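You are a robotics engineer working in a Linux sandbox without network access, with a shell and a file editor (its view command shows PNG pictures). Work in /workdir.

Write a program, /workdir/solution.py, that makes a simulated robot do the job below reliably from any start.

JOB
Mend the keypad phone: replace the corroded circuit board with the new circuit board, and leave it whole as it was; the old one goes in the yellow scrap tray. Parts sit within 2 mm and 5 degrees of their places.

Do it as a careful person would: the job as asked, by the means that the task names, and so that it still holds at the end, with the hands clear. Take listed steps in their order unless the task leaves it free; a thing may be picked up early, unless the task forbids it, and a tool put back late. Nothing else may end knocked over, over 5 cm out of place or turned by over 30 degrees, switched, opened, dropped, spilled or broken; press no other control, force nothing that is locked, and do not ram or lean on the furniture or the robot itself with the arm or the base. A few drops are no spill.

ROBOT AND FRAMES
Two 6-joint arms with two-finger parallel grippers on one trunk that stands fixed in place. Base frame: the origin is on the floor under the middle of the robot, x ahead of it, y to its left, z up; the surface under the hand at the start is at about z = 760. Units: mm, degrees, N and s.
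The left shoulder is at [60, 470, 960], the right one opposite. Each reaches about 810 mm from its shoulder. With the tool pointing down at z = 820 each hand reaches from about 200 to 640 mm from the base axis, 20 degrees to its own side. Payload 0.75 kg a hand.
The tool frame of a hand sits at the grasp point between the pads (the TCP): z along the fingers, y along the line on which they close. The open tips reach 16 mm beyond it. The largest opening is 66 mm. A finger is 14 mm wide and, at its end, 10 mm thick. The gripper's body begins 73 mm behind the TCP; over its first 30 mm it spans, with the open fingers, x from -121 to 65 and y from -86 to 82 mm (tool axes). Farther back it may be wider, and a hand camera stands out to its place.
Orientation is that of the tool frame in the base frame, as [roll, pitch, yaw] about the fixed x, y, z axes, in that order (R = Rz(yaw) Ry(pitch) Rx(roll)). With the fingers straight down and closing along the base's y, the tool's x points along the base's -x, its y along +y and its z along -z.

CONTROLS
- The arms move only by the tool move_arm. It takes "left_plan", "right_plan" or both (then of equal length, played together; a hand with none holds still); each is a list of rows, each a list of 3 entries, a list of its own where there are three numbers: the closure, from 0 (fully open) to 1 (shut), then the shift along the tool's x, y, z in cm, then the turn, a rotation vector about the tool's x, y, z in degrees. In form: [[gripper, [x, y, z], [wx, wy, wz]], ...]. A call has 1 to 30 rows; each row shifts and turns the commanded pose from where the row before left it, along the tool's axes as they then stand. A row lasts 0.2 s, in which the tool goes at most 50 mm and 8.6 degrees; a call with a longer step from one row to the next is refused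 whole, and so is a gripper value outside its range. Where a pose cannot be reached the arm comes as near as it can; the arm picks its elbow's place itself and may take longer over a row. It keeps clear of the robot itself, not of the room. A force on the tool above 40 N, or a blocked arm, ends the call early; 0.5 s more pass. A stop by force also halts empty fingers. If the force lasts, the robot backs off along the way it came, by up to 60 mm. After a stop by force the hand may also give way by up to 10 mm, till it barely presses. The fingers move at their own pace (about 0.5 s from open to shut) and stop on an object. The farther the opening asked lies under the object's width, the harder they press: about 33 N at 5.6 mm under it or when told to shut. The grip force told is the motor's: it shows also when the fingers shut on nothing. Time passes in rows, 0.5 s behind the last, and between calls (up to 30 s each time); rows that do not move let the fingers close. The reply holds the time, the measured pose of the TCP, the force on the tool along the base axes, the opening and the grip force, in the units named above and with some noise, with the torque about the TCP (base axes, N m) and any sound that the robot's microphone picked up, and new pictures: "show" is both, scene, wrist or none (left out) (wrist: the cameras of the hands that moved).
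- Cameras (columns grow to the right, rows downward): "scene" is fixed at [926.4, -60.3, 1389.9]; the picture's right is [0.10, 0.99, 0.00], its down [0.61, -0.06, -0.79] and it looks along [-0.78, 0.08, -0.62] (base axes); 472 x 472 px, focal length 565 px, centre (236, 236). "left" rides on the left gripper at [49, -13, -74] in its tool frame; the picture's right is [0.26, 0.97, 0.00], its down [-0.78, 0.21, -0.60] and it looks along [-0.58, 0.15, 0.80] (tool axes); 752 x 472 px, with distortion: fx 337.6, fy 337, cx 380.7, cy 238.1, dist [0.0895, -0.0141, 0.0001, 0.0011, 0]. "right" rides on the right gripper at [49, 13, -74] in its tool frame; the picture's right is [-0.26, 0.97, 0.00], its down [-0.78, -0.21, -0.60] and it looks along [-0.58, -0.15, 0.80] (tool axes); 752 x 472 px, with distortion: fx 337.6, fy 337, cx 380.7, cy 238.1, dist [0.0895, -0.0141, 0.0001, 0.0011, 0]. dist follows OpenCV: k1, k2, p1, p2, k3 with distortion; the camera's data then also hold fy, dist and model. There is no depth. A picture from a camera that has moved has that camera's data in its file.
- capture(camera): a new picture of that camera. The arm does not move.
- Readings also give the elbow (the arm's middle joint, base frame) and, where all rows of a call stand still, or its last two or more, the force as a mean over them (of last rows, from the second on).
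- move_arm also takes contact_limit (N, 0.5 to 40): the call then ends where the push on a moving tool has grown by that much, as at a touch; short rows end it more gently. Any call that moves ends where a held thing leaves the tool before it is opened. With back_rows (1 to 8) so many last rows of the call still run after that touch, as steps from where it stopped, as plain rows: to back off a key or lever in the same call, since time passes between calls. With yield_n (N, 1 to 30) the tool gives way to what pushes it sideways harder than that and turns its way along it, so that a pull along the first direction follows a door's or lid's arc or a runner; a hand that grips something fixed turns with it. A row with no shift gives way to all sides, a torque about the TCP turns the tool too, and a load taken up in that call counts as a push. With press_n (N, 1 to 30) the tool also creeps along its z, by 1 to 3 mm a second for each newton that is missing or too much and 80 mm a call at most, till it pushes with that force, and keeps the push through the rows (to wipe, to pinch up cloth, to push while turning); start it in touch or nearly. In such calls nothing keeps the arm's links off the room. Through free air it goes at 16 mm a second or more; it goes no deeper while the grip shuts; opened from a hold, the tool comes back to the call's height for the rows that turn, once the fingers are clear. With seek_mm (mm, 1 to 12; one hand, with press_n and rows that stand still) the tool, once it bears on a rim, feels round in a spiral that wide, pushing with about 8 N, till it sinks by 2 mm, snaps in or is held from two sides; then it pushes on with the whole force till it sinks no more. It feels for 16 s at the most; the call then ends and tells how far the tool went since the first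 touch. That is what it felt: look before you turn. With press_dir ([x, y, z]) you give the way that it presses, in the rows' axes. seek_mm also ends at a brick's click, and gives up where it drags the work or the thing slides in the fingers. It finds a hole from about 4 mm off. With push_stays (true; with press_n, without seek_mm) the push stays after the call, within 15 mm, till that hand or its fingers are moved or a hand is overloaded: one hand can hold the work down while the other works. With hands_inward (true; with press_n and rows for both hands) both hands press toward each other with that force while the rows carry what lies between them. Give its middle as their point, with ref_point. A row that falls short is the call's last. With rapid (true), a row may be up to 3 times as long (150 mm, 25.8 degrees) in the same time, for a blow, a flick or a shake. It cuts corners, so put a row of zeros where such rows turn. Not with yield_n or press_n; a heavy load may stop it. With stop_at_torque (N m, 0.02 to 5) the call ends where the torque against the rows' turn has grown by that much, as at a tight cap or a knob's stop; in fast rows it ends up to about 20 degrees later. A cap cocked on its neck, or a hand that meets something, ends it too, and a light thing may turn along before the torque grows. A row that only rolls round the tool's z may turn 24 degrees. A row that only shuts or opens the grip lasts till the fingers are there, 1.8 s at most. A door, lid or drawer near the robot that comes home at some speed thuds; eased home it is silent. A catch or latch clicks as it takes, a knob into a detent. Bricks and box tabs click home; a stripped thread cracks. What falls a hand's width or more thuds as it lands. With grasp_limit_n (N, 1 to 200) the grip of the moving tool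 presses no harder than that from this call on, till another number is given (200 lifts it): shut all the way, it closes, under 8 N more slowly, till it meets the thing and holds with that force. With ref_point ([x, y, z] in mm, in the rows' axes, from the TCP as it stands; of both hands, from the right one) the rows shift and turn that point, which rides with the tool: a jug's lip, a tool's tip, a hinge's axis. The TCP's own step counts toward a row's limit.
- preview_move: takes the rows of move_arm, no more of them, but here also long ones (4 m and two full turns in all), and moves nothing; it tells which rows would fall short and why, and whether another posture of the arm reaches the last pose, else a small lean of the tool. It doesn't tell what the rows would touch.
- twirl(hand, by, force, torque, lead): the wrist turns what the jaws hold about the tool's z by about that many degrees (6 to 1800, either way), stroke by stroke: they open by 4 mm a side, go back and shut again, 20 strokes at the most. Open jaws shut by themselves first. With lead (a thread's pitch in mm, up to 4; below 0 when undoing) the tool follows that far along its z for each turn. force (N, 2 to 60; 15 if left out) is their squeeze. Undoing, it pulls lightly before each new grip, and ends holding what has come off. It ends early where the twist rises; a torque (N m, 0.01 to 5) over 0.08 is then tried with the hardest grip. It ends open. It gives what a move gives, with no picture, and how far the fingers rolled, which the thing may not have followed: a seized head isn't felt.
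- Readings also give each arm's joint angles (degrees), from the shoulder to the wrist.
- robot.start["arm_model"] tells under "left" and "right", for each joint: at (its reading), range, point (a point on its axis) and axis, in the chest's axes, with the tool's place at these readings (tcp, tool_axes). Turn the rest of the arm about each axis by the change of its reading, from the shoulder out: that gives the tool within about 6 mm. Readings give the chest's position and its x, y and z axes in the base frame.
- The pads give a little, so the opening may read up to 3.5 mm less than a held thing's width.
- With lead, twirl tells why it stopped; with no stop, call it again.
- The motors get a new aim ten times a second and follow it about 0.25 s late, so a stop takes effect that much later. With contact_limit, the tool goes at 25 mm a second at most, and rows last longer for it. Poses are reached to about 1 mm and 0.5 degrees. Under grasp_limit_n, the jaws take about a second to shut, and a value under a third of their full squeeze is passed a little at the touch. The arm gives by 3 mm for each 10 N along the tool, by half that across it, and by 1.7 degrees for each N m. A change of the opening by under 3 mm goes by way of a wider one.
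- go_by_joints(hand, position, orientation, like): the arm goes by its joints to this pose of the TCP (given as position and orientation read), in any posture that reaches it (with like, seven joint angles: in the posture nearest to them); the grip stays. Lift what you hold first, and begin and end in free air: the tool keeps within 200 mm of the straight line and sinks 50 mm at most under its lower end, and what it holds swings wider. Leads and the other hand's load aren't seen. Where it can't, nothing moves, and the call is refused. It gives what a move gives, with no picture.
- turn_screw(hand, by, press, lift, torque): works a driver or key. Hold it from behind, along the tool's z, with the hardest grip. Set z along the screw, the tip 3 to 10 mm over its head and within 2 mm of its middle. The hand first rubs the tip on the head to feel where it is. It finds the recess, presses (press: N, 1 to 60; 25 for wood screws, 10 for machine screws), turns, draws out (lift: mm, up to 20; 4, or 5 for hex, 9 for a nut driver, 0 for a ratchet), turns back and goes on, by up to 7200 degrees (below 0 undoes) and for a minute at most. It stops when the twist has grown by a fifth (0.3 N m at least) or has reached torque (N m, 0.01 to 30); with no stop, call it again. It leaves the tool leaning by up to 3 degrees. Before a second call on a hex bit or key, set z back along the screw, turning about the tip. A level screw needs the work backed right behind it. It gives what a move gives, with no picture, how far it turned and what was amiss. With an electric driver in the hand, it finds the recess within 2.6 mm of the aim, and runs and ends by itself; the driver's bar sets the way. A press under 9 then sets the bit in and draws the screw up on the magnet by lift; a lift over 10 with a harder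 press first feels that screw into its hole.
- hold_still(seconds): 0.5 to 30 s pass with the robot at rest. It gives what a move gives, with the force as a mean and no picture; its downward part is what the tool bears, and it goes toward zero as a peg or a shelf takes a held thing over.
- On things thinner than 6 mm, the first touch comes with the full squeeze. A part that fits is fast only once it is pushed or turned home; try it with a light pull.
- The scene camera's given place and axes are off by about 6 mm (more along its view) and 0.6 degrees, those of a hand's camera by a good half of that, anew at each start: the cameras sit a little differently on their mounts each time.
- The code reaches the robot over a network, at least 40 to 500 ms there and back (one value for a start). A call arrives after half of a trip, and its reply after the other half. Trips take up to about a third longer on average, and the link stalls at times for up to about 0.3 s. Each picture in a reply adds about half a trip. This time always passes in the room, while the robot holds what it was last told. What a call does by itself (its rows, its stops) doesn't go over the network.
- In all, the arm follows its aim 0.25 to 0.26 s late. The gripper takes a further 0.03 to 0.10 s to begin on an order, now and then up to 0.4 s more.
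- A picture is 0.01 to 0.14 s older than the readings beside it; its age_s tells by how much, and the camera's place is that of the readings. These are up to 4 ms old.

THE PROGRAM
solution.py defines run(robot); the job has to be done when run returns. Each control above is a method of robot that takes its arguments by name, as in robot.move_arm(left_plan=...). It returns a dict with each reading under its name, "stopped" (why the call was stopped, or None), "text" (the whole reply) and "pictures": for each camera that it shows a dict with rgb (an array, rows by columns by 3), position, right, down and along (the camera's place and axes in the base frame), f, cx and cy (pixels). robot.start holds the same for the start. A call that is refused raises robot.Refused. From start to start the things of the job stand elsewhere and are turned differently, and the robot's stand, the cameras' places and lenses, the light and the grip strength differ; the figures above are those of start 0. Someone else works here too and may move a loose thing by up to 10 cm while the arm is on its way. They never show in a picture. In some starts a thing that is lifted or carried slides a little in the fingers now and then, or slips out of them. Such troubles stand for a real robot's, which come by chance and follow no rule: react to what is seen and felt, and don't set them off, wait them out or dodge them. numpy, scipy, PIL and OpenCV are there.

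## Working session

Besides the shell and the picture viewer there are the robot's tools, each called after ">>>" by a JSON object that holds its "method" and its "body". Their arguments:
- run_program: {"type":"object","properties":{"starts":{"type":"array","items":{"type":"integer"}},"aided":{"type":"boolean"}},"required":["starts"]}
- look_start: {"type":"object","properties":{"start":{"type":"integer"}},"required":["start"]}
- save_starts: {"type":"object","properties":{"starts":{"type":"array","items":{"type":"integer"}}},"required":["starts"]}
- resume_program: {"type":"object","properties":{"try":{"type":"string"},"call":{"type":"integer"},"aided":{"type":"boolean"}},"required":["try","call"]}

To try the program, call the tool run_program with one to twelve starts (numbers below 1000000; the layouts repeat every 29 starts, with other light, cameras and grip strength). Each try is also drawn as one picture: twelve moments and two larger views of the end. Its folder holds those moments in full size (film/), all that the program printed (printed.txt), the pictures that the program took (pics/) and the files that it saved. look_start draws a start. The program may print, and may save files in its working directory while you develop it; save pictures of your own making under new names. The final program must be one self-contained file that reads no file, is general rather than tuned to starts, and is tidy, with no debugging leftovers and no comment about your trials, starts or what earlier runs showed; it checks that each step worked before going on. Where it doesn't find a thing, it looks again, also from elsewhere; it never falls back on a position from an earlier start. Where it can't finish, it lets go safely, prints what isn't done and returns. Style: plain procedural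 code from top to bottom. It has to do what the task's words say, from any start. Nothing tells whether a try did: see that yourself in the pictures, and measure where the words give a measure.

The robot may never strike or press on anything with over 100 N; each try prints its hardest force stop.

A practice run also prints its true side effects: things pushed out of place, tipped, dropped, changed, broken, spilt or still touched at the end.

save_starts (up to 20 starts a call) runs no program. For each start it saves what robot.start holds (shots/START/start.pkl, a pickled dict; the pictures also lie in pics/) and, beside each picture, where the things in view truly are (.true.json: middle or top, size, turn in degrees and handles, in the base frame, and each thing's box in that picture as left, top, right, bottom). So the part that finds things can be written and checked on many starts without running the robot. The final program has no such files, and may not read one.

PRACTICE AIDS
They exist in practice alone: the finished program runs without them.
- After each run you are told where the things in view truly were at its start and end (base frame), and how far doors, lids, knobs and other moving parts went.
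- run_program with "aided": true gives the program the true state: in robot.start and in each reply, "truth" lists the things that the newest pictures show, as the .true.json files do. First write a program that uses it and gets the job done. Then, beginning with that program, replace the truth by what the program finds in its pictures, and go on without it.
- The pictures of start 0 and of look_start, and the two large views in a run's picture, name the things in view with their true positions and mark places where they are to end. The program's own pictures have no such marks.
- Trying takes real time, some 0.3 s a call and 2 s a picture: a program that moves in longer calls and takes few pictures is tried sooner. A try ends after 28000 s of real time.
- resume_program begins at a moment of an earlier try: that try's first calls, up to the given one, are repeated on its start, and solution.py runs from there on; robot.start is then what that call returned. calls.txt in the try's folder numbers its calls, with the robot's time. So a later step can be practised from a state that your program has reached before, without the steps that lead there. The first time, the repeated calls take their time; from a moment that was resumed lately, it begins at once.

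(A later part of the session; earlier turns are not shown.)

```bash
cd /workdir; ls dev; cat dev/mk.sh; cat dev/p0_head.py dev/p1_arm.py
```

```text
base.py
dbg.py
e1.py
e10.py
e11.py
e12.py
e2.py
e3.py
e4.py
e5.py
e6.py
e7.py
e8.py
e9.py
geo.py
kin.py
mk.sh
models.py
mont.py
off.py
p0_head.py
p1_arm.py
p2_fit.py
p3_models.py
p4_see.py
p5_do.py
vis0.py
x1.py
x2.py
cd /workdir/dev; cat p0_head.py p1_arm.py p2_fit.py p3_models.py dbg.py p4_see.py p5_do.py "$@" > ../solution.py
import cv2
import numpy as np
from numpy.linalg import inv, norm
from scipy.ndimage import gaussian_filter1d, maximum_filter, maximum_filter1d
from scipy.spatial import ConvexHull

TABLE = 760.0
TIP = 17.9
OPEN = 66.0


class Trouble(Exception):
    """A step did not work."""


# ---------------------------------------------------------------- poses (4 x 4, mm and degrees)

def pose(x=0.0, y=0.0, z=0.0, rx=0.0, ry=0.0, rz=0.0):
    m = np.eye(4)
    m[:3, :3] = cv2.Rodrigues(np.radians([rx, ry, rz]))[0]
    m[:3, 3] = x, y, z
    return m


def unpose(m):
    r = m[:3, :3]
    axis = np.array([r[2, 1] - r[1, 2], r[0, 2] - r[2, 0], r[1, 0] - r[0, 1]]) / 2
    cos = (np.trace(r) - 1) / 2
    if cos < -0.9:
        return np.r_[m[:3, 3], np.degrees(cv2.Rodrigues(np.ascontiguousarray(r))[0].ravel())]
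    return np.r_[m[:3, 3], axis * np.degrees(np.arctan2(norm(axis), cos)) / max(norm(axis), 1e-12)]


def apply(m, points):
    return np.asarray(points, float) @ m[:3, :3].T + m[:3, 3]


def heading(m):
    return np.degrees(np.arctan2(m[1, 0], m[0, 0]))


def slope(m):
    return np.degrees(np.arccos(np.clip(m[2, 2], -1, 1)))


def wrap(angle):
    return (angle + 180) % 360 - 180


def shifted(m, x=0.0, y=0.0, z=0.0):
    return pose(x, y, z) @ m


def between(a, b, share):
    return a @ pose(*(unpose(inv(a) @ b) * share))


DOWN = pose(ry=180)


# ---------------------------------------------------------------- arms

JOINTS = [0, 1, 3, 4, 5, 6]
MOUNT = {'left': pose(48.55, -12.86, -73.33, -31.16, -24.01, 72.44),
         'right': pose(48.55, 12.86, -73.33, -25.66, -33.36, 100.8)}
SAG = np.array([0, -0.75, 0.1, 0, -0.15, 0])
FRICTION = np.array([0.12, 1.2, 0.33, 0.15, 0.28, 0.15])
FINE_LEAD = np.array([0.1, 0.7, 0.3, 0.0, 0.1, 0.5])


def make_arm(robot, hand):
    start, model = robot.start, robot.start['arm_model'][hand]
    chest = pose(*start['chest position'])
    chest[:3, :3] = np.array(start['chest axes']).T
    tool = pose(*model['tcp'])
    tool[:3, :3] = model['tool_axes']
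    u, _, vt = np.linalg.svd(tool[:3, :3].T)
    tool[:3, :3] = u @ vt
    axes = np.array(model['axis'])[JOINTS] @ chest[:3, :3].T
    q = np.array(start[hand + '_joint angles'])[JOINTS]
    return dict(robot=robot, hand=hand, side=1 if hand == 'left' else -1, reading=start,
                axes=axes / norm(axes, axis=1)[:, None], points=apply(chest, np.array(model['point'])[JOINTS]),
                at=np.array(model['at'])[JOINTS], range=np.array(model['range'])[JOINTS], tool=chest @ tool,
                q=q, aim=q.copy(), offset=np.zeros(6), grip=0.0, mount=MOUNT[hand], holds=None, held=None)


def forward(arm, q):
    """The tool's pose at these joint angles, and its change per degree of each joint."""
    m, axes, points = np.eye(4), [], []
    for axis, point, angle in zip(arm['axes'], arm['points'], q - arm['at']):
        axes.append(m[:3, :3] @ axis)
        points.append(apply(m, point))
        turn = pose(0, 0, 0, *(axis * angle))
        turn[:3, 3] = point - turn[:3, :3] @ point
        m = m @ turn
    m = m @ arm['tool']
    return m, np.c_[np.radians(np.cross(axes, m[:3, 3] - np.array(points))), axes].T


def inverse(arm, goal, q=None, least_bend=12.0):
    """Joint angles for a pose, or None if it is out of reach."""
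    q = np.array([50.0, 30, 80, 0, 70, 0]) if q is None else q.copy()
    for _ in range(60):
        m, jac = forward(arm, q)
        error = np.r_[goal[:3, 3] - m[:3, 3], m[:3, :3] @ unpose(inv(m) @ goal)[3:]]
        if norm(error) < 0.005:
            q[5] = wrap(q[5])
            inside = (q > arm['range'][:, 0] + 3).all() and (q < arm['range'][:, 1] - 3).all()
            return q if inside and q[2] > least_bend else None
        step = np.linalg.solve(jac.T @ jac + 1e-4 * np.eye(6), jac.T @ error)
        q += step * min(1, 15 / np.abs(step[:5]).max())
        q[2] = max(q[2], 3)
    return None


def tool(arm):
    """Best estimate of where the tool truly is."""
    return forward(arm, arm['q'] + arm['offset'])[0]


def opening(arm):
    return arm['reading'][arm['hand'] + '_opening']


def force(arm):
    reading, hand = arm['reading'], arm['hand']
    return np.array(reading.get(hand + '_mean force', reading[hand + '_ft_force']))


def take_reading(arm, reading):
    arm['reading'] = reading
    arm['q'] = np.array(reading[arm['hand'] + '_joint angles'])[JOINTS]
    return reading


def send(arm, aims, show=False, **options):
    """Send joint aims as rows of tool steps."""
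    rows, last = [], forward(arm, arm['aim'])[0]
    for aim in aims:
        goal = forward(arm, aim)[0]
        step = unpose(inv(last) @ goal)
        count = int(max(norm(step[:3]) / 48, norm(step[3:]) / 8.3)) + 1
        for k in range(count):
            step = unpose(inv(last) @ goal) / (count - k)
            rows.append([arm['grip'], (step[:3] / 10).tolist(), step[3:].tolist()])
            last = last @ pose(*step)
    arm['aim'] = aims[-1].copy()
    for k in range(0, len(rows), 30):
        picture = 'wrist' if show and k + 30 >= len(rows) else 'none'
        plan = {arm['hand'] + '_plan': rows[k:k + 30]}
        reading = take_reading(arm, arm['robot'].move_arm(show=picture, **plan, **options))
        if reading['stopped']:
            arm['aim'] = arm['q'] + SAG
            break
    return reading


def dead_band(arm, q):
    """Half the play that friction gives each joint; the shoulder's grows with the reach."""
    reach = norm(forward(arm, q)[0][:2, 3] - arm['points'][0, :2])
    return FRICTION * [1, 0.25 + reach / 690, 1, 1, 1, 1]


def move(arm, *goals, pace=30.0, show=False, free=True, **options):
    """Go through the goals in straight lines, leading each joint by its dead band; then centre the aims."""
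    last, path = tool(arm), [arm['q'] + arm['offset']]
    for goal in goals:
        begin, end = path[-1], inverse(arm, goal)
        if end is None:
            raise Trouble('the %s hand cannot reach %s' % (arm['hand'], goal[:3, 3].round()))
        turn = max(norm(unpose(inv(last) @ goal)[3:]), abs(end[5] - begin[5] - end[0] + begin[0]))
        count = int(max(norm(goal[:3, 3] - last[:3, 3]) / pace, turn / min(7.0, pace / 3))) + 1
        for share in np.arange(1, count + 1) / count:
            q = begin + share * (end - begin)
            via = forward(arm, q)[0]
            via[:3, 3] = last[:3, 3] + share * (goal[:3, 3] - last[:3, 3])
            straight = inverse(arm, via, q)
            path.append(q if straight is None else straight)
        last = goal
    path = np.array(path) - arm['offset']
    sweep = np.ptp(path, axis=0) * norm(forward(arm, path[-1])[1], axis=0)
    lead = FINE_LEAD + (1 - FINE_LEAD) * ((sweep - 1.5) / 2.5).clip(0, 1)
    way, aims = np.zeros(6), []
    for k in range(1, len(path)):
        ahead = path[min(k + 2, len(path) - 1)] - path[k - 1]
        way = np.where(np.abs(ahead) > 0.06, np.sign(ahead), way)
        aims.append(path[k] + SAG + lead * way * dead_band(arm, path[k]))
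    reading = send(arm, aims + aims[-1:] * 2 + [path[-1] + SAG], show, **options)
    if reading['stopped'] and 'contact_limit' not in options:
        raise Trouble('the %s hand was stopped: %s' % (arm['hand'], reading['stopped']))
    if free and not reading['stopped']:
        far = norm(tool(arm)[:3, 3] - last[:3, 3]) > 3.5
        arm['aim'] -= (path[-1] - arm['q']) * (0.7 if far else 0.3)
    return reading


def set_grip(arm, gap, show=False):
    arm['grip'] = float(np.clip(1 - gap / OPEN, 0, 1))
    return send(arm, [arm['aim']] * 3, show)


def reach(arm, goal):
    """Distance from the shoulder to the wrist."""
    return norm(apply(goal, [0, 0, -200]) - arm['points'][1])


def can_work(arm, goal):
    if not 250 < reach(arm, goal) < 590:
        return False
    q = inverse(arm, goal, least_bend=28)
    return q is not None and abs(q[5]) < 155


def pulled_in(arm, goal):
    """The pose, moved level toward the shoulder as far as the arm needs it."""
    inward = (arm['points'][1, :2] - goal[:2, 3]) / norm(arm['points'][1, :2] - goal[:2, 3])
    for _ in range(150):
        if reach(arm, goal) < 592:
            break
        goal = shifted(goal, *(4 * inward))
    return goal


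def travel(arm, goal, height, **options):
    """Go up to a height over the table, across, and down to the goal."""
    here = tool(arm)
    ends = [pulled_in(arm, shifted(m, z=TABLE + height - m[2, 3])) for m in (here, goal) if m[2, 3] < TABLE + height - 3]
    return move(arm, *ends, goal, **options)
```

```bash
cd /workdir; cat dev/p2_fit.py dev/p3_models.py
```

```text
# ---------------------------------------------------------------- fitting solids to a picture's edges

COLOURS = dict(table=(135, 80, 76), plate=(190, 190, 190), plate_side=(125, 120, 118), blue=(95, 115, 170),
               blue_side=(65, 78, 118), dark=(58, 56, 54), black=(25, 25, 28), green=(75, 160, 100),
               white=(230, 230, 226), steel=(175, 175, 182), sky=(120, 175, 235), yellow=(225, 185, 50),
               red=(235, 85, 75), mould=(170, 195, 160), rust=(160, 155, 120), hidden=(0, 0, 0))
PAINT = {name: k for k, name in enumerate(COLOURS)}
RGB = np.array(list(COLOURS.values()), float)
CHANNELS = np.array([[0.58, 0.58, 0.58], [1.6, -1.6, 0], [-0.9, -0.9, 1.8]])


def rect(x0, x1, y0, y1, radius=0.0):
    corners = [(x1 - radius, y0 + radius), (x1 - radius, y1 - radius), (x0 + radius, y1 - radius), (x0 + radius, y0 + radius)]
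    if not radius:
        return np.array(corners, float)
    arcs = np.radians(90 * np.arange(-1, 3)[:, None] + np.linspace(0, 90, 5))
    return np.vstack([np.c_[x + radius * np.cos(a), y + radius * np.sin(a)] for (x, y), a in zip(corners, arcs)])


def disc(x, y, radius):
    angles = np.arange(10) * np.pi / 5
    return np.c_[x + radius * np.cos(angles), y + radius * np.sin(angles)]


def edge(a, b, spacing=2.5):
    """Points along a line, each with the line's direction."""
    count = max(1, round(norm(b - a) / spacing))
    return np.c_[a + np.outer((np.arange(count) + 0.5) / count, b - a), np.tile((b - a) / norm(b - a), (count, 1))]


def prism(outline, z0, z1, top, side=None, edges=True):
    """A convex solid: its planes, their paints and points on its edges."""
    ends = np.roll(outline, -1, 0)
    normals = (ends - outline)[:, ::-1] * [1, -1] / norm(ends - outline, axis=1)[:, None]
    walls = np.c_[normals, np.zeros(len(outline)), (normals * outline).sum(1)]
    levels = [z1, z0] if z1 - z0 > 0.5 else [z1]
    points = np.vstack([edge(np.r_[a, z], np.r_[b, z]) for a, b in zip(outline, ends) for z in levels])
    return dict(planes=np.vstack([[0, 0, 1, z1], [0, 0, -1, -z0], walls]), edges=points if edges else points[:0],
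                paints=np.array([PAINT[top]] + [PAINT[side or top]] * (len(outline) + 1)))


def fingers(gap, paint='hidden'):
    solids = []
    for side in (-1, 1):
        flip, out = np.array([1, side, 1]), np.array([0, gap / 2, 0])
        tip = (np.array([[8, 0, 16.6], [8, 0.8, 16.6], [-2.15, 0.8, 16.6], [-2.15, 0, 16.6]]) + out) * flip
        root = (np.array([[17.4, 4.2, -29.7], [17.4, 21.2, -29.7], [-18.1, 21.2, -29.7], [-18.1, 4.2, -29.7]]) + out) * flip
        planes = np.unique(ConvexHull(np.vstack([tip, tip + 1.8 * (root - tip)])).equations.round(6), axis=0) * [1, 1, 1, -1]
        points = np.vstack([edge(tip[0], tip[3], 1.0), edge(tip[1], tip[1] + 0.8 * (root[1] - tip[1]), 1.4),
                            edge(tip[3], tip[3] + 1.2 * (root[3] - tip[3]), 1.4)])
        solids.append(dict(planes=planes, paints=np.full(len(planes), PAINT[paint]), edges=points))
    return solids


def project(pic, points):
    x, y = points[..., 0] / points[..., 2], points[..., 1] / points[..., 2]
    k1, k2, p1, p2, k3 = pic.get('dist', np.zeros(5))
    r2 = x * x + y * y
    radial = 1 + r2 * (k1 + r2 * (k2 + r2 * k3))
    u = pic['f'] * (x * radial + 2 * p1 * x * y + p2 * (r2 + 2 * x * x)) + pic['cx'] - 0.5
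    v = pic.get('fy', pic['f']) * (y * radial + p1 * (r2 + 2 * y * y) + 2 * p2 * x * y) + pic['cy'] - 0.5
    return np.stack([u, v], -1)


def rays(pic, pixels):
    lens = np.array([[pic['f'], 0, pic['cx'] - 0.5], [0, pic.get('fy', pic['f']), pic['cy'] - 0.5], [0, 0, 1]])
    flat = cv2.undistortPoints(np.asarray(pixels, float).reshape(-1, 1, 2), lens, np.array(pic.get('dist', np.zeros(5)), float))
    return np.c_[flat.reshape(-1, 2), np.ones(len(flat))]


def cast(bodies, directions):
    """Depth and paint of the first solid that each camera ray meets."""
    depth, paint = np.full(len(directions), 1e9), np.zeros(len(directions), int)
    for solids, seen in bodies:
        origin, local = inv(seen)[:3, 3], directions @ seen[:3, :3]
        for solid in solids:
            normals = solid['planes'][:, :3]
            rate = local @ normals.T
            rate[np.abs(rate) < 1e-9] = 1e-9
            reach = (solid['planes'][:, 3] - normals @ origin) / rate
            entry = np.where(rate < 0, reach, -1e9)
            near = entry.max(1)
            hit = (near < np.where(rate > 0, reach, 1e9).min(1)) & (near > 0) & (near < depth)
            depth[hit], paint[hit] = near[hit], solid['paints'][entry[hit].argmax(1)]
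    return depth, paint


def visible_edges(pic, solids, seen, front, behind):
    """Edge points that show a change of colour: index, place, pixel, normal and that change."""
    edges = np.vstack([solid['edges'] for solid in solids])
    points = apply(seen, edges[:, :3])
    index = np.flatnonzero((points[:, 2] > 15) & (norm(points[:, :2], axis=1) < 1.5 * points[:, 2]))
    pixels = project(pic, points[index])
    inside = ((pixels > 4) & (pixels < np.array(pic['rgb'].shape[1::-1]) - 5)).all(1)
    index, pixels = index[inside], pixels[inside]
    if len(index) == 0:
        return index, edges[index, :3], pixels, pixels, edges[index, :3]
    along = project(pic, points[index] + 0.1 * edges[index, 3:] @ seen[:3, :3].T) - pixels
    normals = along[:, ::-1] * [-1, 1] / (norm(along, axis=1)[:, None] + 1e-12)
    probes = np.vstack([pixels + gap * normals for gap in (-2.2, -0.3, 0.3, 2.2)])
    directions = rays(pic, probes)
    depth, paint = cast([(solids, seen), *front], directions)
    paint[depth > 1e8] = cast(behind, directions[depth > 1e8])[1]
    depth, paint = depth.reshape(4, -1), paint.reshape(4, -1)
    change, step = (RGB[paint[3]] - RGB[paint[0]]) @ CHANNELS.T, (RGB[paint[2]] - RGB[paint[1]]) @ CHANNELS.T
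    part = (step * change).sum(1) / ((change ** 2).sum(1) + 1e-9)
    keep = (np.abs(depth[1:3].min(0) - points[index, 2]) < 1.5) & (paint != PAINT['hidden']).all(0) & (np.abs(part - 1) < 0.35)
    return index[keep], edges[index[keep], :3], pixels[keep], normals[keep], change[keep]


def edge_strength(pic, pixels, normals, change, reach):
    """How strongly the picture changes in the expected way, in half pixels along each normal."""
    steps = np.arange(-reach - 3, reach + 3.01, 0.5)
    image, profile = pic['rgb'].astype(np.float32), 0
    for aside in (-1.5, 0, 1.5):
        at = (pixels[:, None] + steps[:, None] * normals[:, None] + aside * (normals[:, ::-1] * [1, -1])[:, None]).astype(np.float32)
        profile = profile + cv2.remap(image, at[..., 0], at[..., 1], cv2.INTER_LINEAR, borderMode=cv2.BORDER_REPLICATE) / 3
    gradient = 2 * gaussian_filter1d(profile @ CHANNELS.T, 1.6, axis=1, order=1)[:, 6:-6]
    strength = (gradient * (change / norm(change, axis=1)[:, None])[:, None]).sum(2).clip(0)
    return steps[6:-6], strength * (strength / (norm(gradient, axis=2) + 1e-6)) ** 2


def nearest_peaks(steps, strength, centre, width):
    peak = (strength >= maximum_filter1d(strength, 3, axis=1)) & (strength > 2.0)
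    peak[:, [0, -1]] = False
    score = peak * np.sqrt(strength) * np.exp(-0.5 * ((steps - centre[:, None]) / width) ** 2)
    k = score.argmax(1).clip(1, len(steps) - 2)
    a, b, c = (strength[np.arange(len(k)), k + d] for d in (-1, 0, 1))
    return steps[k] + (0.25 * (a - c) / np.minimum(a - 2 * b + c, -1e-6)).clip(-0.5, 0.5), score.max(1) > 1e-3


def fit(pic, solids, guess, spread, front=(), behind=(), pivot=np.eye(4), reaches=(24, 8, 4, 3)):
    """Fit a body's pose in the camera's frame; spread is the doubt of the guess along and about the pivot's axes."""
    random, seen, prior = np.random.default_rng(0), guess, np.array(spread, float) ** -2
    for reach in reaches:
        index, points, pixels, normals, change = visible_edges(pic, solids, seen, front, behind)
        if len(points) < 12:
            return dict(seen=guess, share=0.0, count=0, score=0.0, doubt=np.array(spread, float))
        steps, strength = edge_strength(pic, pixels, normals, change, reach)
        nudged = [project(pic, apply(seen @ pivot @ pose(*d) @ inv(pivot), points)) for d in 0.01 * np.eye(6)]
        jac = 100 * ((np.array(nudged) - pixels) * normals).sum(2).T
        moved, step = unpose(inv(guess @ pivot) @ seen @ pivot), np.zeros(6)
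        if reach > 5:
            ridges = strength.clip(0, 12) / 12 * (strength >= maximum_filter1d(strength, 5, axis=1))
            cloud = inv(np.diag(prior) + jac.T @ jac / len(jac) / (reach / 2) ** 2)
            for blur in np.geomspace(reach / 5, 1, 5):
                reward = np.pad((5 * blur * gaussian_filter1d(ridges, 2 * blur, axis=1)).clip(0, 1), ((0, 0), (1, 1)))
                tries = random.multivariate_normal(step, cloud, 1200)
                cells = np.rint(2 * (tries @ jac.T + reach) + 1).astype(int).clip(0, len(steps) + 1)
                score = reward[np.arange(len(jac)), cells].mean(1) - 0.005 * (tries + moved) ** 2 @ prior
                best = tries[np.argsort(-score)[:30]]
                step, cloud = best.mean(0), 1.5 * np.cov(best.T) + 0.05 * cloud
        for width in (2.0, 1.5, 1.0, 1.0):
            found, ok = nearest_peaks(steps, strength, jac @ step, width)
            weight = ok * (1 - ((found - jac @ step) / (2 * width)) ** 2).clip(0) ** 2 / 4
            information = (jac.T * weight) @ jac + np.diag(prior)
            step = np.linalg.solve(information, (jac.T * weight) @ found - prior * moved)
        seen = seen @ pivot @ pose(*step) @ inv(pivot)
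    good = ok & (np.abs(found - jac @ step) < 1.2)
    return dict(seen=seen, share=good.mean(), count=good.sum(), doubt=np.sqrt(np.diag(inv(information))),
                dbg=dict(idx=index, P=points, uv=pixels + normals * found[:, None], nrm=normals, good=good, ok=ok, e=found - jac @ step),  #DBG
                score=good.sum() / (len(good) + 10))


def unfold(pic, camera, xs, ys, z, blind=()):
    """The picture laid out on a level plane (rows along x), and which cells it truly shows."""
    grid = np.stack(np.meshgrid(xs, ys, [z], indexing='ij'), -1)[:, :, 0]
    points = apply(inv(camera), grid)
    known = norm(points[..., :2], axis=2) < 1.4 * points[..., 2]
    points[~known] = 0, 0, 1
    pixels = project(pic, points).astype(np.float32)
    known &= ((pixels > 1) & (pixels < np.array(pic['rgb'].shape[1::-1]) - 2)).all(2)
    known[known] = cast(blind, points[known] / points[known, 2:])[0] > 1e8
    image = cv2.remap(cv2.blur(pic['rgb'], (3, 3)), pixels[..., 0], pixels[..., 1], cv2.INTER_LINEAR)
    return image.astype(np.float32), cv2.erode(known.astype(np.uint8), np.ones((5, 5))) > 0


def likely_places(pic, camera, thing, foot, blind, cell=2.5, count=4):
    """Places on a level plane where the picture is most like the thing seen from above."""
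    length, width, height = thing['size']
    xs, ys = (np.arange(-int(side / 2 / cell + 4), int(side / 2 / cell + 4) + 1) * cell for side in (length, width))
    grid = np.stack(np.meshgrid(xs / 1e4, ys / 1e4, [1.0], indexing='ij'), -1).reshape(-1, 3)
    paints = cast([(thing['solids'], pose(z=1e4, rx=180))], grid * [1, -1, 1])[1].reshape(len(xs), len(ys))
    pattern = cv2.GaussianBlur((RGB[paints] @ CHANNELS.T).astype(np.float32), (0, 0), 0.7)
    xs, ys = np.arange(120, 740, cell), np.arange(-650, 650, cell)
    image, known = unfold(pic, camera, xs, ys, foot + height, blind)
    if known.sum() < 500:
        return []
    left, top, columns, rows = cv2.boundingRect(known.astype(np.uint8))
    down, across = slice(max(top - 12, 0), top + rows + 12), slice(max(left - 12, 0), left + columns + 12)
    xs, ys, image, known = xs[down], ys[across], image[down, across], known[down, across]
    image[~known] = np.median(image[known], 0)
    image = (image @ CHANNELS.T).astype(np.float32)
    best, angle = np.zeros(known.shape), np.zeros(known.shape)
    size = int(norm(pattern.shape[:2])) // 2 * 2 + 1
    for yaw in range(0, 180, 10):
        turn = cv2.getRotationMatrix2D((pattern.shape[1] // 2, pattern.shape[0] // 2), yaw, 1)
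        turn[:, 2] += size // 2 - np.array(pattern.shape[1::-1]) // 2
        kernel = cv2.warpAffine(pattern - pattern.mean((0, 1)), turn, (size, size))
        area = cv2.warpAffine(np.ones(pattern.shape[:2], np.float32), turn, (size, size))
        spread = cv2.filter2D((image ** 2).sum(2), -1, area) - (cv2.filter2D(image, -1, area) ** 2).sum(2) / area.sum()
        for half in (0, 180):
            match = sum(cv2.filter2D(image[..., k], -1, np.rot90(kernel[..., k], half // 90).copy()) for k in range(3))
            score = match / norm(kernel) / np.sqrt(spread.clip(0) + 0.1 * norm(kernel) ** 2)
            angle[score > best], best = yaw + half, np.maximum(score, best)
    rows, columns = np.nonzero((best == maximum_filter(best, 13)) & (best > 0.35))
    order = np.argsort(-best[rows, columns])[:count]
    return [pose(xs[i], ys[j], foot, rz=angle[i, j]) for i, j in zip(rows[order], columns[order])]


# ---------------------------------------------------------------- the things (x along them, z up from their foot)

def board(paint, shield):
    outline = np.array([[54.1, -13], [54.1, 21.15], [-54.1, 21.15], [-54.1, -21.15], [45.9, -21.15]])
    solids = [prism(outline, 0, 1.5, paint), prism(disc(42.9, 0, 4), 1.5, 4, 'dark'),
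              prism(rect(-27.65, -3.75, -20, 20), 1.5, 4.55, shield, paint), prism(rect(2.3, 32.15, -20, 20), 1.5, 4.55, shield, paint)]
    return dict(size=(108, 42, 5), seat=pose(0, 0, 26), grips=(-20, -12, 12, 20, 28), tips=-1.0, gap=48, solids=solids)


THINGS = {
    'holder': dict(size=(118, 52, 26), solids=[
        prism(rect(-74.7, 74.7, -47.6, 47.6), 0, 10.7, 'plate', 'plate_side'),
        prism(rect(-58.75, 58.75, -25.7, 25.7, 7), 20.2, 25.05, 'blue', 'blue_side'),
        prism(rect(-49.8, 4.8, -19.2, 19.2), 25.05, 25.1, 'white'), prism(rect(9.7, 47.6, -18.2, 18.2), 25.05, 25.1, 'white'),
        *[prism(rect(x - 5.35, x + 5.35, -16.7, 16.7), 10.7, 22.2, 'dark') for x in (-64.45, 64.45)],
        *[prism(disc(x, y, 2.8), 22.2, 22.5, 'steel') for x in (-64.9, 64.9) for y in (-10, 10)]]),
    'tray': dict(size=(150, 85, 22), solids=[prism(rect(-75, 75, -42.7, 42.7, 8.4), 9, 22, 'yellow')]),
    'rest': dict(size=(120, 64, 5), solids=[prism(rect(-60, 60, -32, 32), 0, 4, 'sky'), prism(rect(-45, 45, -13, 13), 4, 11, 'sky')]),
    'cover': dict(size=(119, 53, 8), seat=pose(0, 0, 34), grips=(-18, 0, 18), tips=2.4, gap=64, solids=[
        prism(rect(-59.5, 59.5, -26.4, 26.4, 7.3), 0, 8.1, 'blue', 'blue_side'), prism(rect(37.7, 47.3, -5, 5), 8.1, 8.15, 'black')]),
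    'battery': dict(size=(62, 40, 7.5), seat=pose(-16.6, 0, 34), grips=(0,), tips=2.2, gap=50, solids=[
        prism(rect(-30.8, 30.8, -19.8, 19.8), 0, 7.45, 'white'), prism(rect(21.9, 29.6, -19, 19), 7.45, 7.5, 'red')]),
    'frame': dict(size=(118, 52, 8), seat=pose(0, 0, 26), grips=(-18, 0, 18), tips=2.6, gap=63, solids=[
        prism(rect(-59.2, 59.2, -25.65, 25.65, 7), 0, 8.15, 'dark'), prism(rect(24, 54, -23, 23), 8.15, 11.5, 'dark'),
        prism(rect(-37.4, -3.4, -15, 15), 8.15, 8.2, 'white'), prism(rect(2.35, 6.5, -18, 18), 8.15, 8.2, 'red')]),
    'old board': board('mould', 'mould'),
    'new board': board('green', 'white')}


def phone(parts):
    """The holder and the parts that are seated in it, as one thing."""
    solids, (length, width, height) = list(THINGS['holder']['solids']), THINGS['holder']['size']
    for name in parts:
        shift = THINGS[name]['seat'][:3, 3]
        height = max(height, shift[2] + THINGS[name]['size'][2])
        for solid in THINGS[name]['solids']:
            planes = solid['planes'] + np.outer(solid['planes'][:, :3] @ shift, [0, 0, 0, 1])
            solids.append(dict(solid, planes=planes, edges=solid['edges'] + np.r_[shift, 0, 0, 0]))
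    return dict(size=(length, width, height), solids=solids)


def corners(name, place):
    length, width, _ = THINGS[name]['size']
    return apply(place, np.c_[rect(-length / 2, length / 2, -width / 2, width / 2), np.zeros(4)])
```

```bash
cd /workdir; cat dev/dbg.py dev/p4_see.py
```

```text
import pickle, time
np.set_printoptions(precision=1, suppress=True, linewidth=200)
LOG, FITS, LINES, T0 = [], [], [], [0]
def say(*a):
    LINES.append(' '.join(str(x) for x in a))
def note(world, arm, tag, ref=None, part=None, extra='', **more):
    t, r = tool(arm), arm['reading']
    u = unpose((inv(ref) if ref is not None else np.eye(4)) @ (t @ inv(DOWN) if part is None else part))
    say('%3d %4.0f %s %-6s' % (len(LOG), r['time'], arm['hand'][0], tag), u.round(1) + 0, 'F', force(arm).round(0) + 0, 'o', opening(arm), r['stopped'] or '', world.pop('last', ''), extra)
    LOG.append(dict(tag=tag, hand=arm['hand'], reading=r, tool=t, mount=arm['mount'].copy(), offset=arm['offset'].copy(), aim=arm['aim'].copy(), held=arm['held'], holds=arm['holds'],
                    fits=list(FITS), places=dict(world['places']), seated=list(world['seated']), **more))
    FITS.clear()
_take_reading = take_reading
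def take_reading(arm, reading):
    for l in reading['text'].split('\n'):
        if 'heard' in l.lower(): say('   ', l, '%.0f' % reading['time'])
    return _take_reading(arm, reading)
_print = print
def print(*a):
    say('!!!', *a); _print(*a)
def dump():
    pickle.dump(LOG, open('log.pkl', 'wb'))
    open('trace.txt', 'w').write('\n'.join(LINES) + '\n')


# ---------------------------------------------------------------- seeing

GRID_X, GRID_Y = np.arange(150, 700, 2.5), np.arange(-650, 650, 2.5)
UNSEEN, FREE, TAKEN = 0, 1, 2


def place_of(world, name):
    if name in world['seated'] and 'holder' in world['places']:
        return world['places']['holder'] @ THINGS[name]['seat']
    return world['places'].get(name)


def hand_view(arm):
    """The hand camera's newest picture, its pose, and the things that ride in front of it."""
    riders = {'fingers': (fingers(opening(arm)), inv(arm['mount']))}
    if arm['holds']:
        riders[arm['holds']] = THINGS[arm['holds']]['solids'], inv(arm['mount']) @ arm['held']
    return arm['reading']['pictures'][arm['hand']], tool(arm) @ arm['mount'], riders


def scene_view(world):
    pic = world['robot'].capture(camera='scene')['pictures']['scene']
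    u, _, vt = np.linalg.svd(np.c_[pic['right'], pic['down'], pic['along']])
    eye = pose(*pic['position'])
    eye[:3, :3] = u @ vt
    return pic, eye, {}


def calibrate(arm):
    """Measure how the camera sits on the hand, from the outlines of the fingers."""
    nominal, found = MOUNT[arm['hand']], []
    for gap in (44, 54, OPEN):
        pic = set_grip(arm, gap, show=True)['pictures'][arm['hand']]
        fits = [fit(pic, fingers(opening(arm), 'dark'), inv(nominal @ pose(z=depth)), (2.5, 2.5, 4, 0.3, 0.3, 0.3),
                    pivot=nominal, reaches=(30, 10, 4, 3)) for depth in (-8, 0, 8)]
        found.append(unpose(inv(max(fits, key=lambda f: f['score'])['seen'] @ nominal)))
    arm['mount'] = nominal @ pose(*np.median(found, 0))
    say('mount', arm['hand'], np.median(found, 0), np.ptp(found, axis=0)[:3])  #DBG


def spot(world, name, view, guess, afresh=False, search=True):
    """The pose in which a picture shows a thing, or None: first near the guess, then anywhere."""
    pic, eye, riders = view
    is_part = 'seat' in THINGS[name]
    thing = phone(world['seated']) if name == 'holder' else THINGS[name]
    front, behind = [body for other, body in riders.items() if other != name], []
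    for other in THINGS:
        if other != name and place_of(world, other) is not None and not (name == 'holder' and other in world['seated']):
            covers = 'seat' in THINGS[other] and not is_part
            (front if covers else behind).append((THINGS[other]['solids'], inv(eye) @ place_of(world, other)))

    def try_at(place, wide):
        seen = inv(eye) @ place
        far = np.clip(12 * pic['f'] / norm(seen[:3, 3]), 8, 40).round()
        lean = 8 if is_part else 4
        spread, reaches = ((7, 7, 9, lean, lean, 6), (far, max(far // 3, 6), 4, 3)) if wide else ((2, 2, 2, 1, 1, 1), (10, 4, 3))
        return fit(pic, thing['solids'], seen, spread, front, behind, reaches=reaches)

    def best():
        return max(fits, key=lambda f: f['score'], default=dict(score=0.0))

    fits = [] if guess is None or afresh else [try_at(guess, False)]
    if guess is not None and best()['score'] < 0.82:
        fits += [try_at(guess @ pose(rz=turn), True) for turn in ((0, 180) if afresh else (0,))]
    for foot in (2, 28) if is_part else (0,):
        if search and best()['score'] < 0.7:
            places = likely_places(pic, eye, thing, TABLE + foot, front)
            fits += [try_at(place @ pose(rz=turn), True) for place in places for turn in (0, 180)]
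    if best()['score'] > 0.5 and afresh:
        fits.append(try_at(eye @ best()['seen'], True))
    world['last'] = world.get('last', '') + ' %s %.2f/%d' % (name[:3], best()['score'], len(fits))  #DBG
    FITS.append((name, best()))  #DBG
    return eye @ best()['seen'] if best()['score'] > 0.58 else None


def sight_holder(world, arm, afresh=False):
    """Correct the arm's readings by what its camera sees of the holder, which stands fixed."""
    holder = world['places']['holder']
    found = spot(world, 'holder', hand_view(arm), holder, afresh)
    if found is None:
        raise Trouble('the holder is not seen')
    if abs(heading(inv(holder) @ found)) > 90:
        holder = world['places']['holder'] = holder @ pose(rz=180)
    q = inverse(arm, holder @ inv(found) @ tool(arm), arm['q'] + arm['offset'], least_bend=3)
    if q is None or np.abs(q - arm['q']).max() > 20:
        raise Trouble('the view of the holder does not agree with the arm')
    arm['offset'] = q - arm['q']


def watch(world, arm, name, afresh=False):
    """Measure a loose thing anew in the hand camera's picture; give how far it is from where it was thought."""
    guess = world['places'][name]
    found = spot(world, name, hand_view(arm), guess, afresh)
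    if found is None:
        world['lost'][name] = world['places'].pop(name)
        raise Trouble('the %s is not where it was' % name)
    world['places'][name] = found
    return norm(found[:3, 3] - guess[:3, 3])


def watch_held(world, arm):
    """Check that the part is still between the fingers, and measure how it sits there."""
    name = arm['holds']
    found = spot(world, name, hand_view(arm), tool(arm) @ arm['held'], search=False) if is_holding(arm) else None
    if found is None:
        raise Trouble('the %s has slipped' % name)
    arm['held'] = inv(tool(arm)) @ found


def is_holding(arm):
    return arm['holds'] is not None and -5 < opening(arm) - THINGS[arm['holds']]['size'][1] < 4


def observe(world, arm, name, afresh=False):
    """Update all that matters for taking a part; give how far the part is from where it was thought."""
    if name in world['seated']:
        sight_holder(world, arm, afresh)
        return 0.0
    change = watch(world, arm, name, afresh)
    for other in ('rest', 'tray') if afresh else ():
        if other in world['places'] and norm((world['places'][other] - world['places'][name])[:3, 3]) < 130:
            found = spot(world, other, hand_view(arm), world['places'][other], True, search=False)
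            if found is not None:
                world['places'][other] = found
                watch(world, arm, name)
    return change


def map_ground(world, view):
    """Mark where a picture shows bare table and where something else."""
    pic, eye, riders = view
    image, known = unfold(pic, eye, GRID_X, GRID_Y, TABLE, riders.values())
    known &= np.hypot(GRID_X[:, None] - eye[0, 3], GRID_Y - eye[1, 3]) < 1.3 * (eye[2, 3] - TABLE)
    tint = image @ CHANNELS[1:].T / (image.sum(2, keepdims=True) + 30)
    usual = np.median(tint[known], 0)
    along, across = tint @ usual / (usual @ usual), tint @ (usual[::-1] * [1, -1]) / (usual @ usual)
    bare = (along > 0.22) & (np.abs(across) < 0.12 + 0.2 * along)
    bare = cv2.morphologyEx(bare.astype(np.uint8), cv2.MORPH_CLOSE, np.ones((2, 2))) > 0
    world['ground'][known] = np.where(bare, FREE, TAKEN)[known]


def rest_arm(arm):
    travel(arm, pose(290, 330 * arm['side'], TABLE + 260) @ DOWN, 150)


def use(world, arm):
    """Clear the way for an arm, and let it take its bearings from the holder the first time."""
    if world['busy'] is not arm and world['busy'] is not None:
        rest_arm(world['busy'])
    world['busy'] = arm
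    if 'holder' in world['places'] and not arm['offset'].any():
        for height in (170, 110):
            view_from_above(arm, world['places']['holder'][:2, 3], height)
            sight_holder(world, arm, afresh=True)
            note(world, arm, 'adjust', extra=arm['offset'])  #DBG


def view_from_above(arm, point, height):
    way = point - arm['points'][1, :2]
    arm['grip'] = 0.0
    goal = pose(*point, TABLE + height, rz=np.degrees(np.arctan2(way[1], way[0]))) @ pose(-15 - 0.17 * height) @ DOWN
    travel(arm, pulled_in(arm, goal), 110, show=True)
    return hand_view(arm)


def survey(world, arm, point):
    use(world, arm)
    view = view_from_above(arm, point, 240)
    map_ground(world, view)
    note(world, arm, 'survey', ground=world['ground'].copy())  #DBG
    return view


def find(world, name):
    """Look for a thing round its last place, with the scene camera, and then all over the table."""
    arms = world['arms']
    points = [(x, y) for x in (350, 490) for y in (170, 0, -170, 340, -340)]
    if name in world['lost']:
        x, y = world['lost'][name][:2, 3]
        points = [(x, y), None, (x - 90, y), (x + 70, y), (x, y + 110), (x, y - 110)] + points
    else:
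        points = [None] + points
    for point in points:
        if point is None:
            view = scene_view(world)
        else:
            point = np.array([np.clip(point[0], 280, 600), point[1]], float)
            view = survey(world, arms['left' if point[1] > 0 else 'right'], point)
        found = spot(world, name, view, None, afresh=True)
        say('find', name, point, world.pop('last'))  #DBG
        if found is not None:
            level = pose(found[0, 3], found[1, 3], TABLE, rz=heading(found))
            world['places'][name] = found if 'seat' in THINGS[name] and point is not None else level
            return
    raise Trouble('the %s is not found' % name)
```

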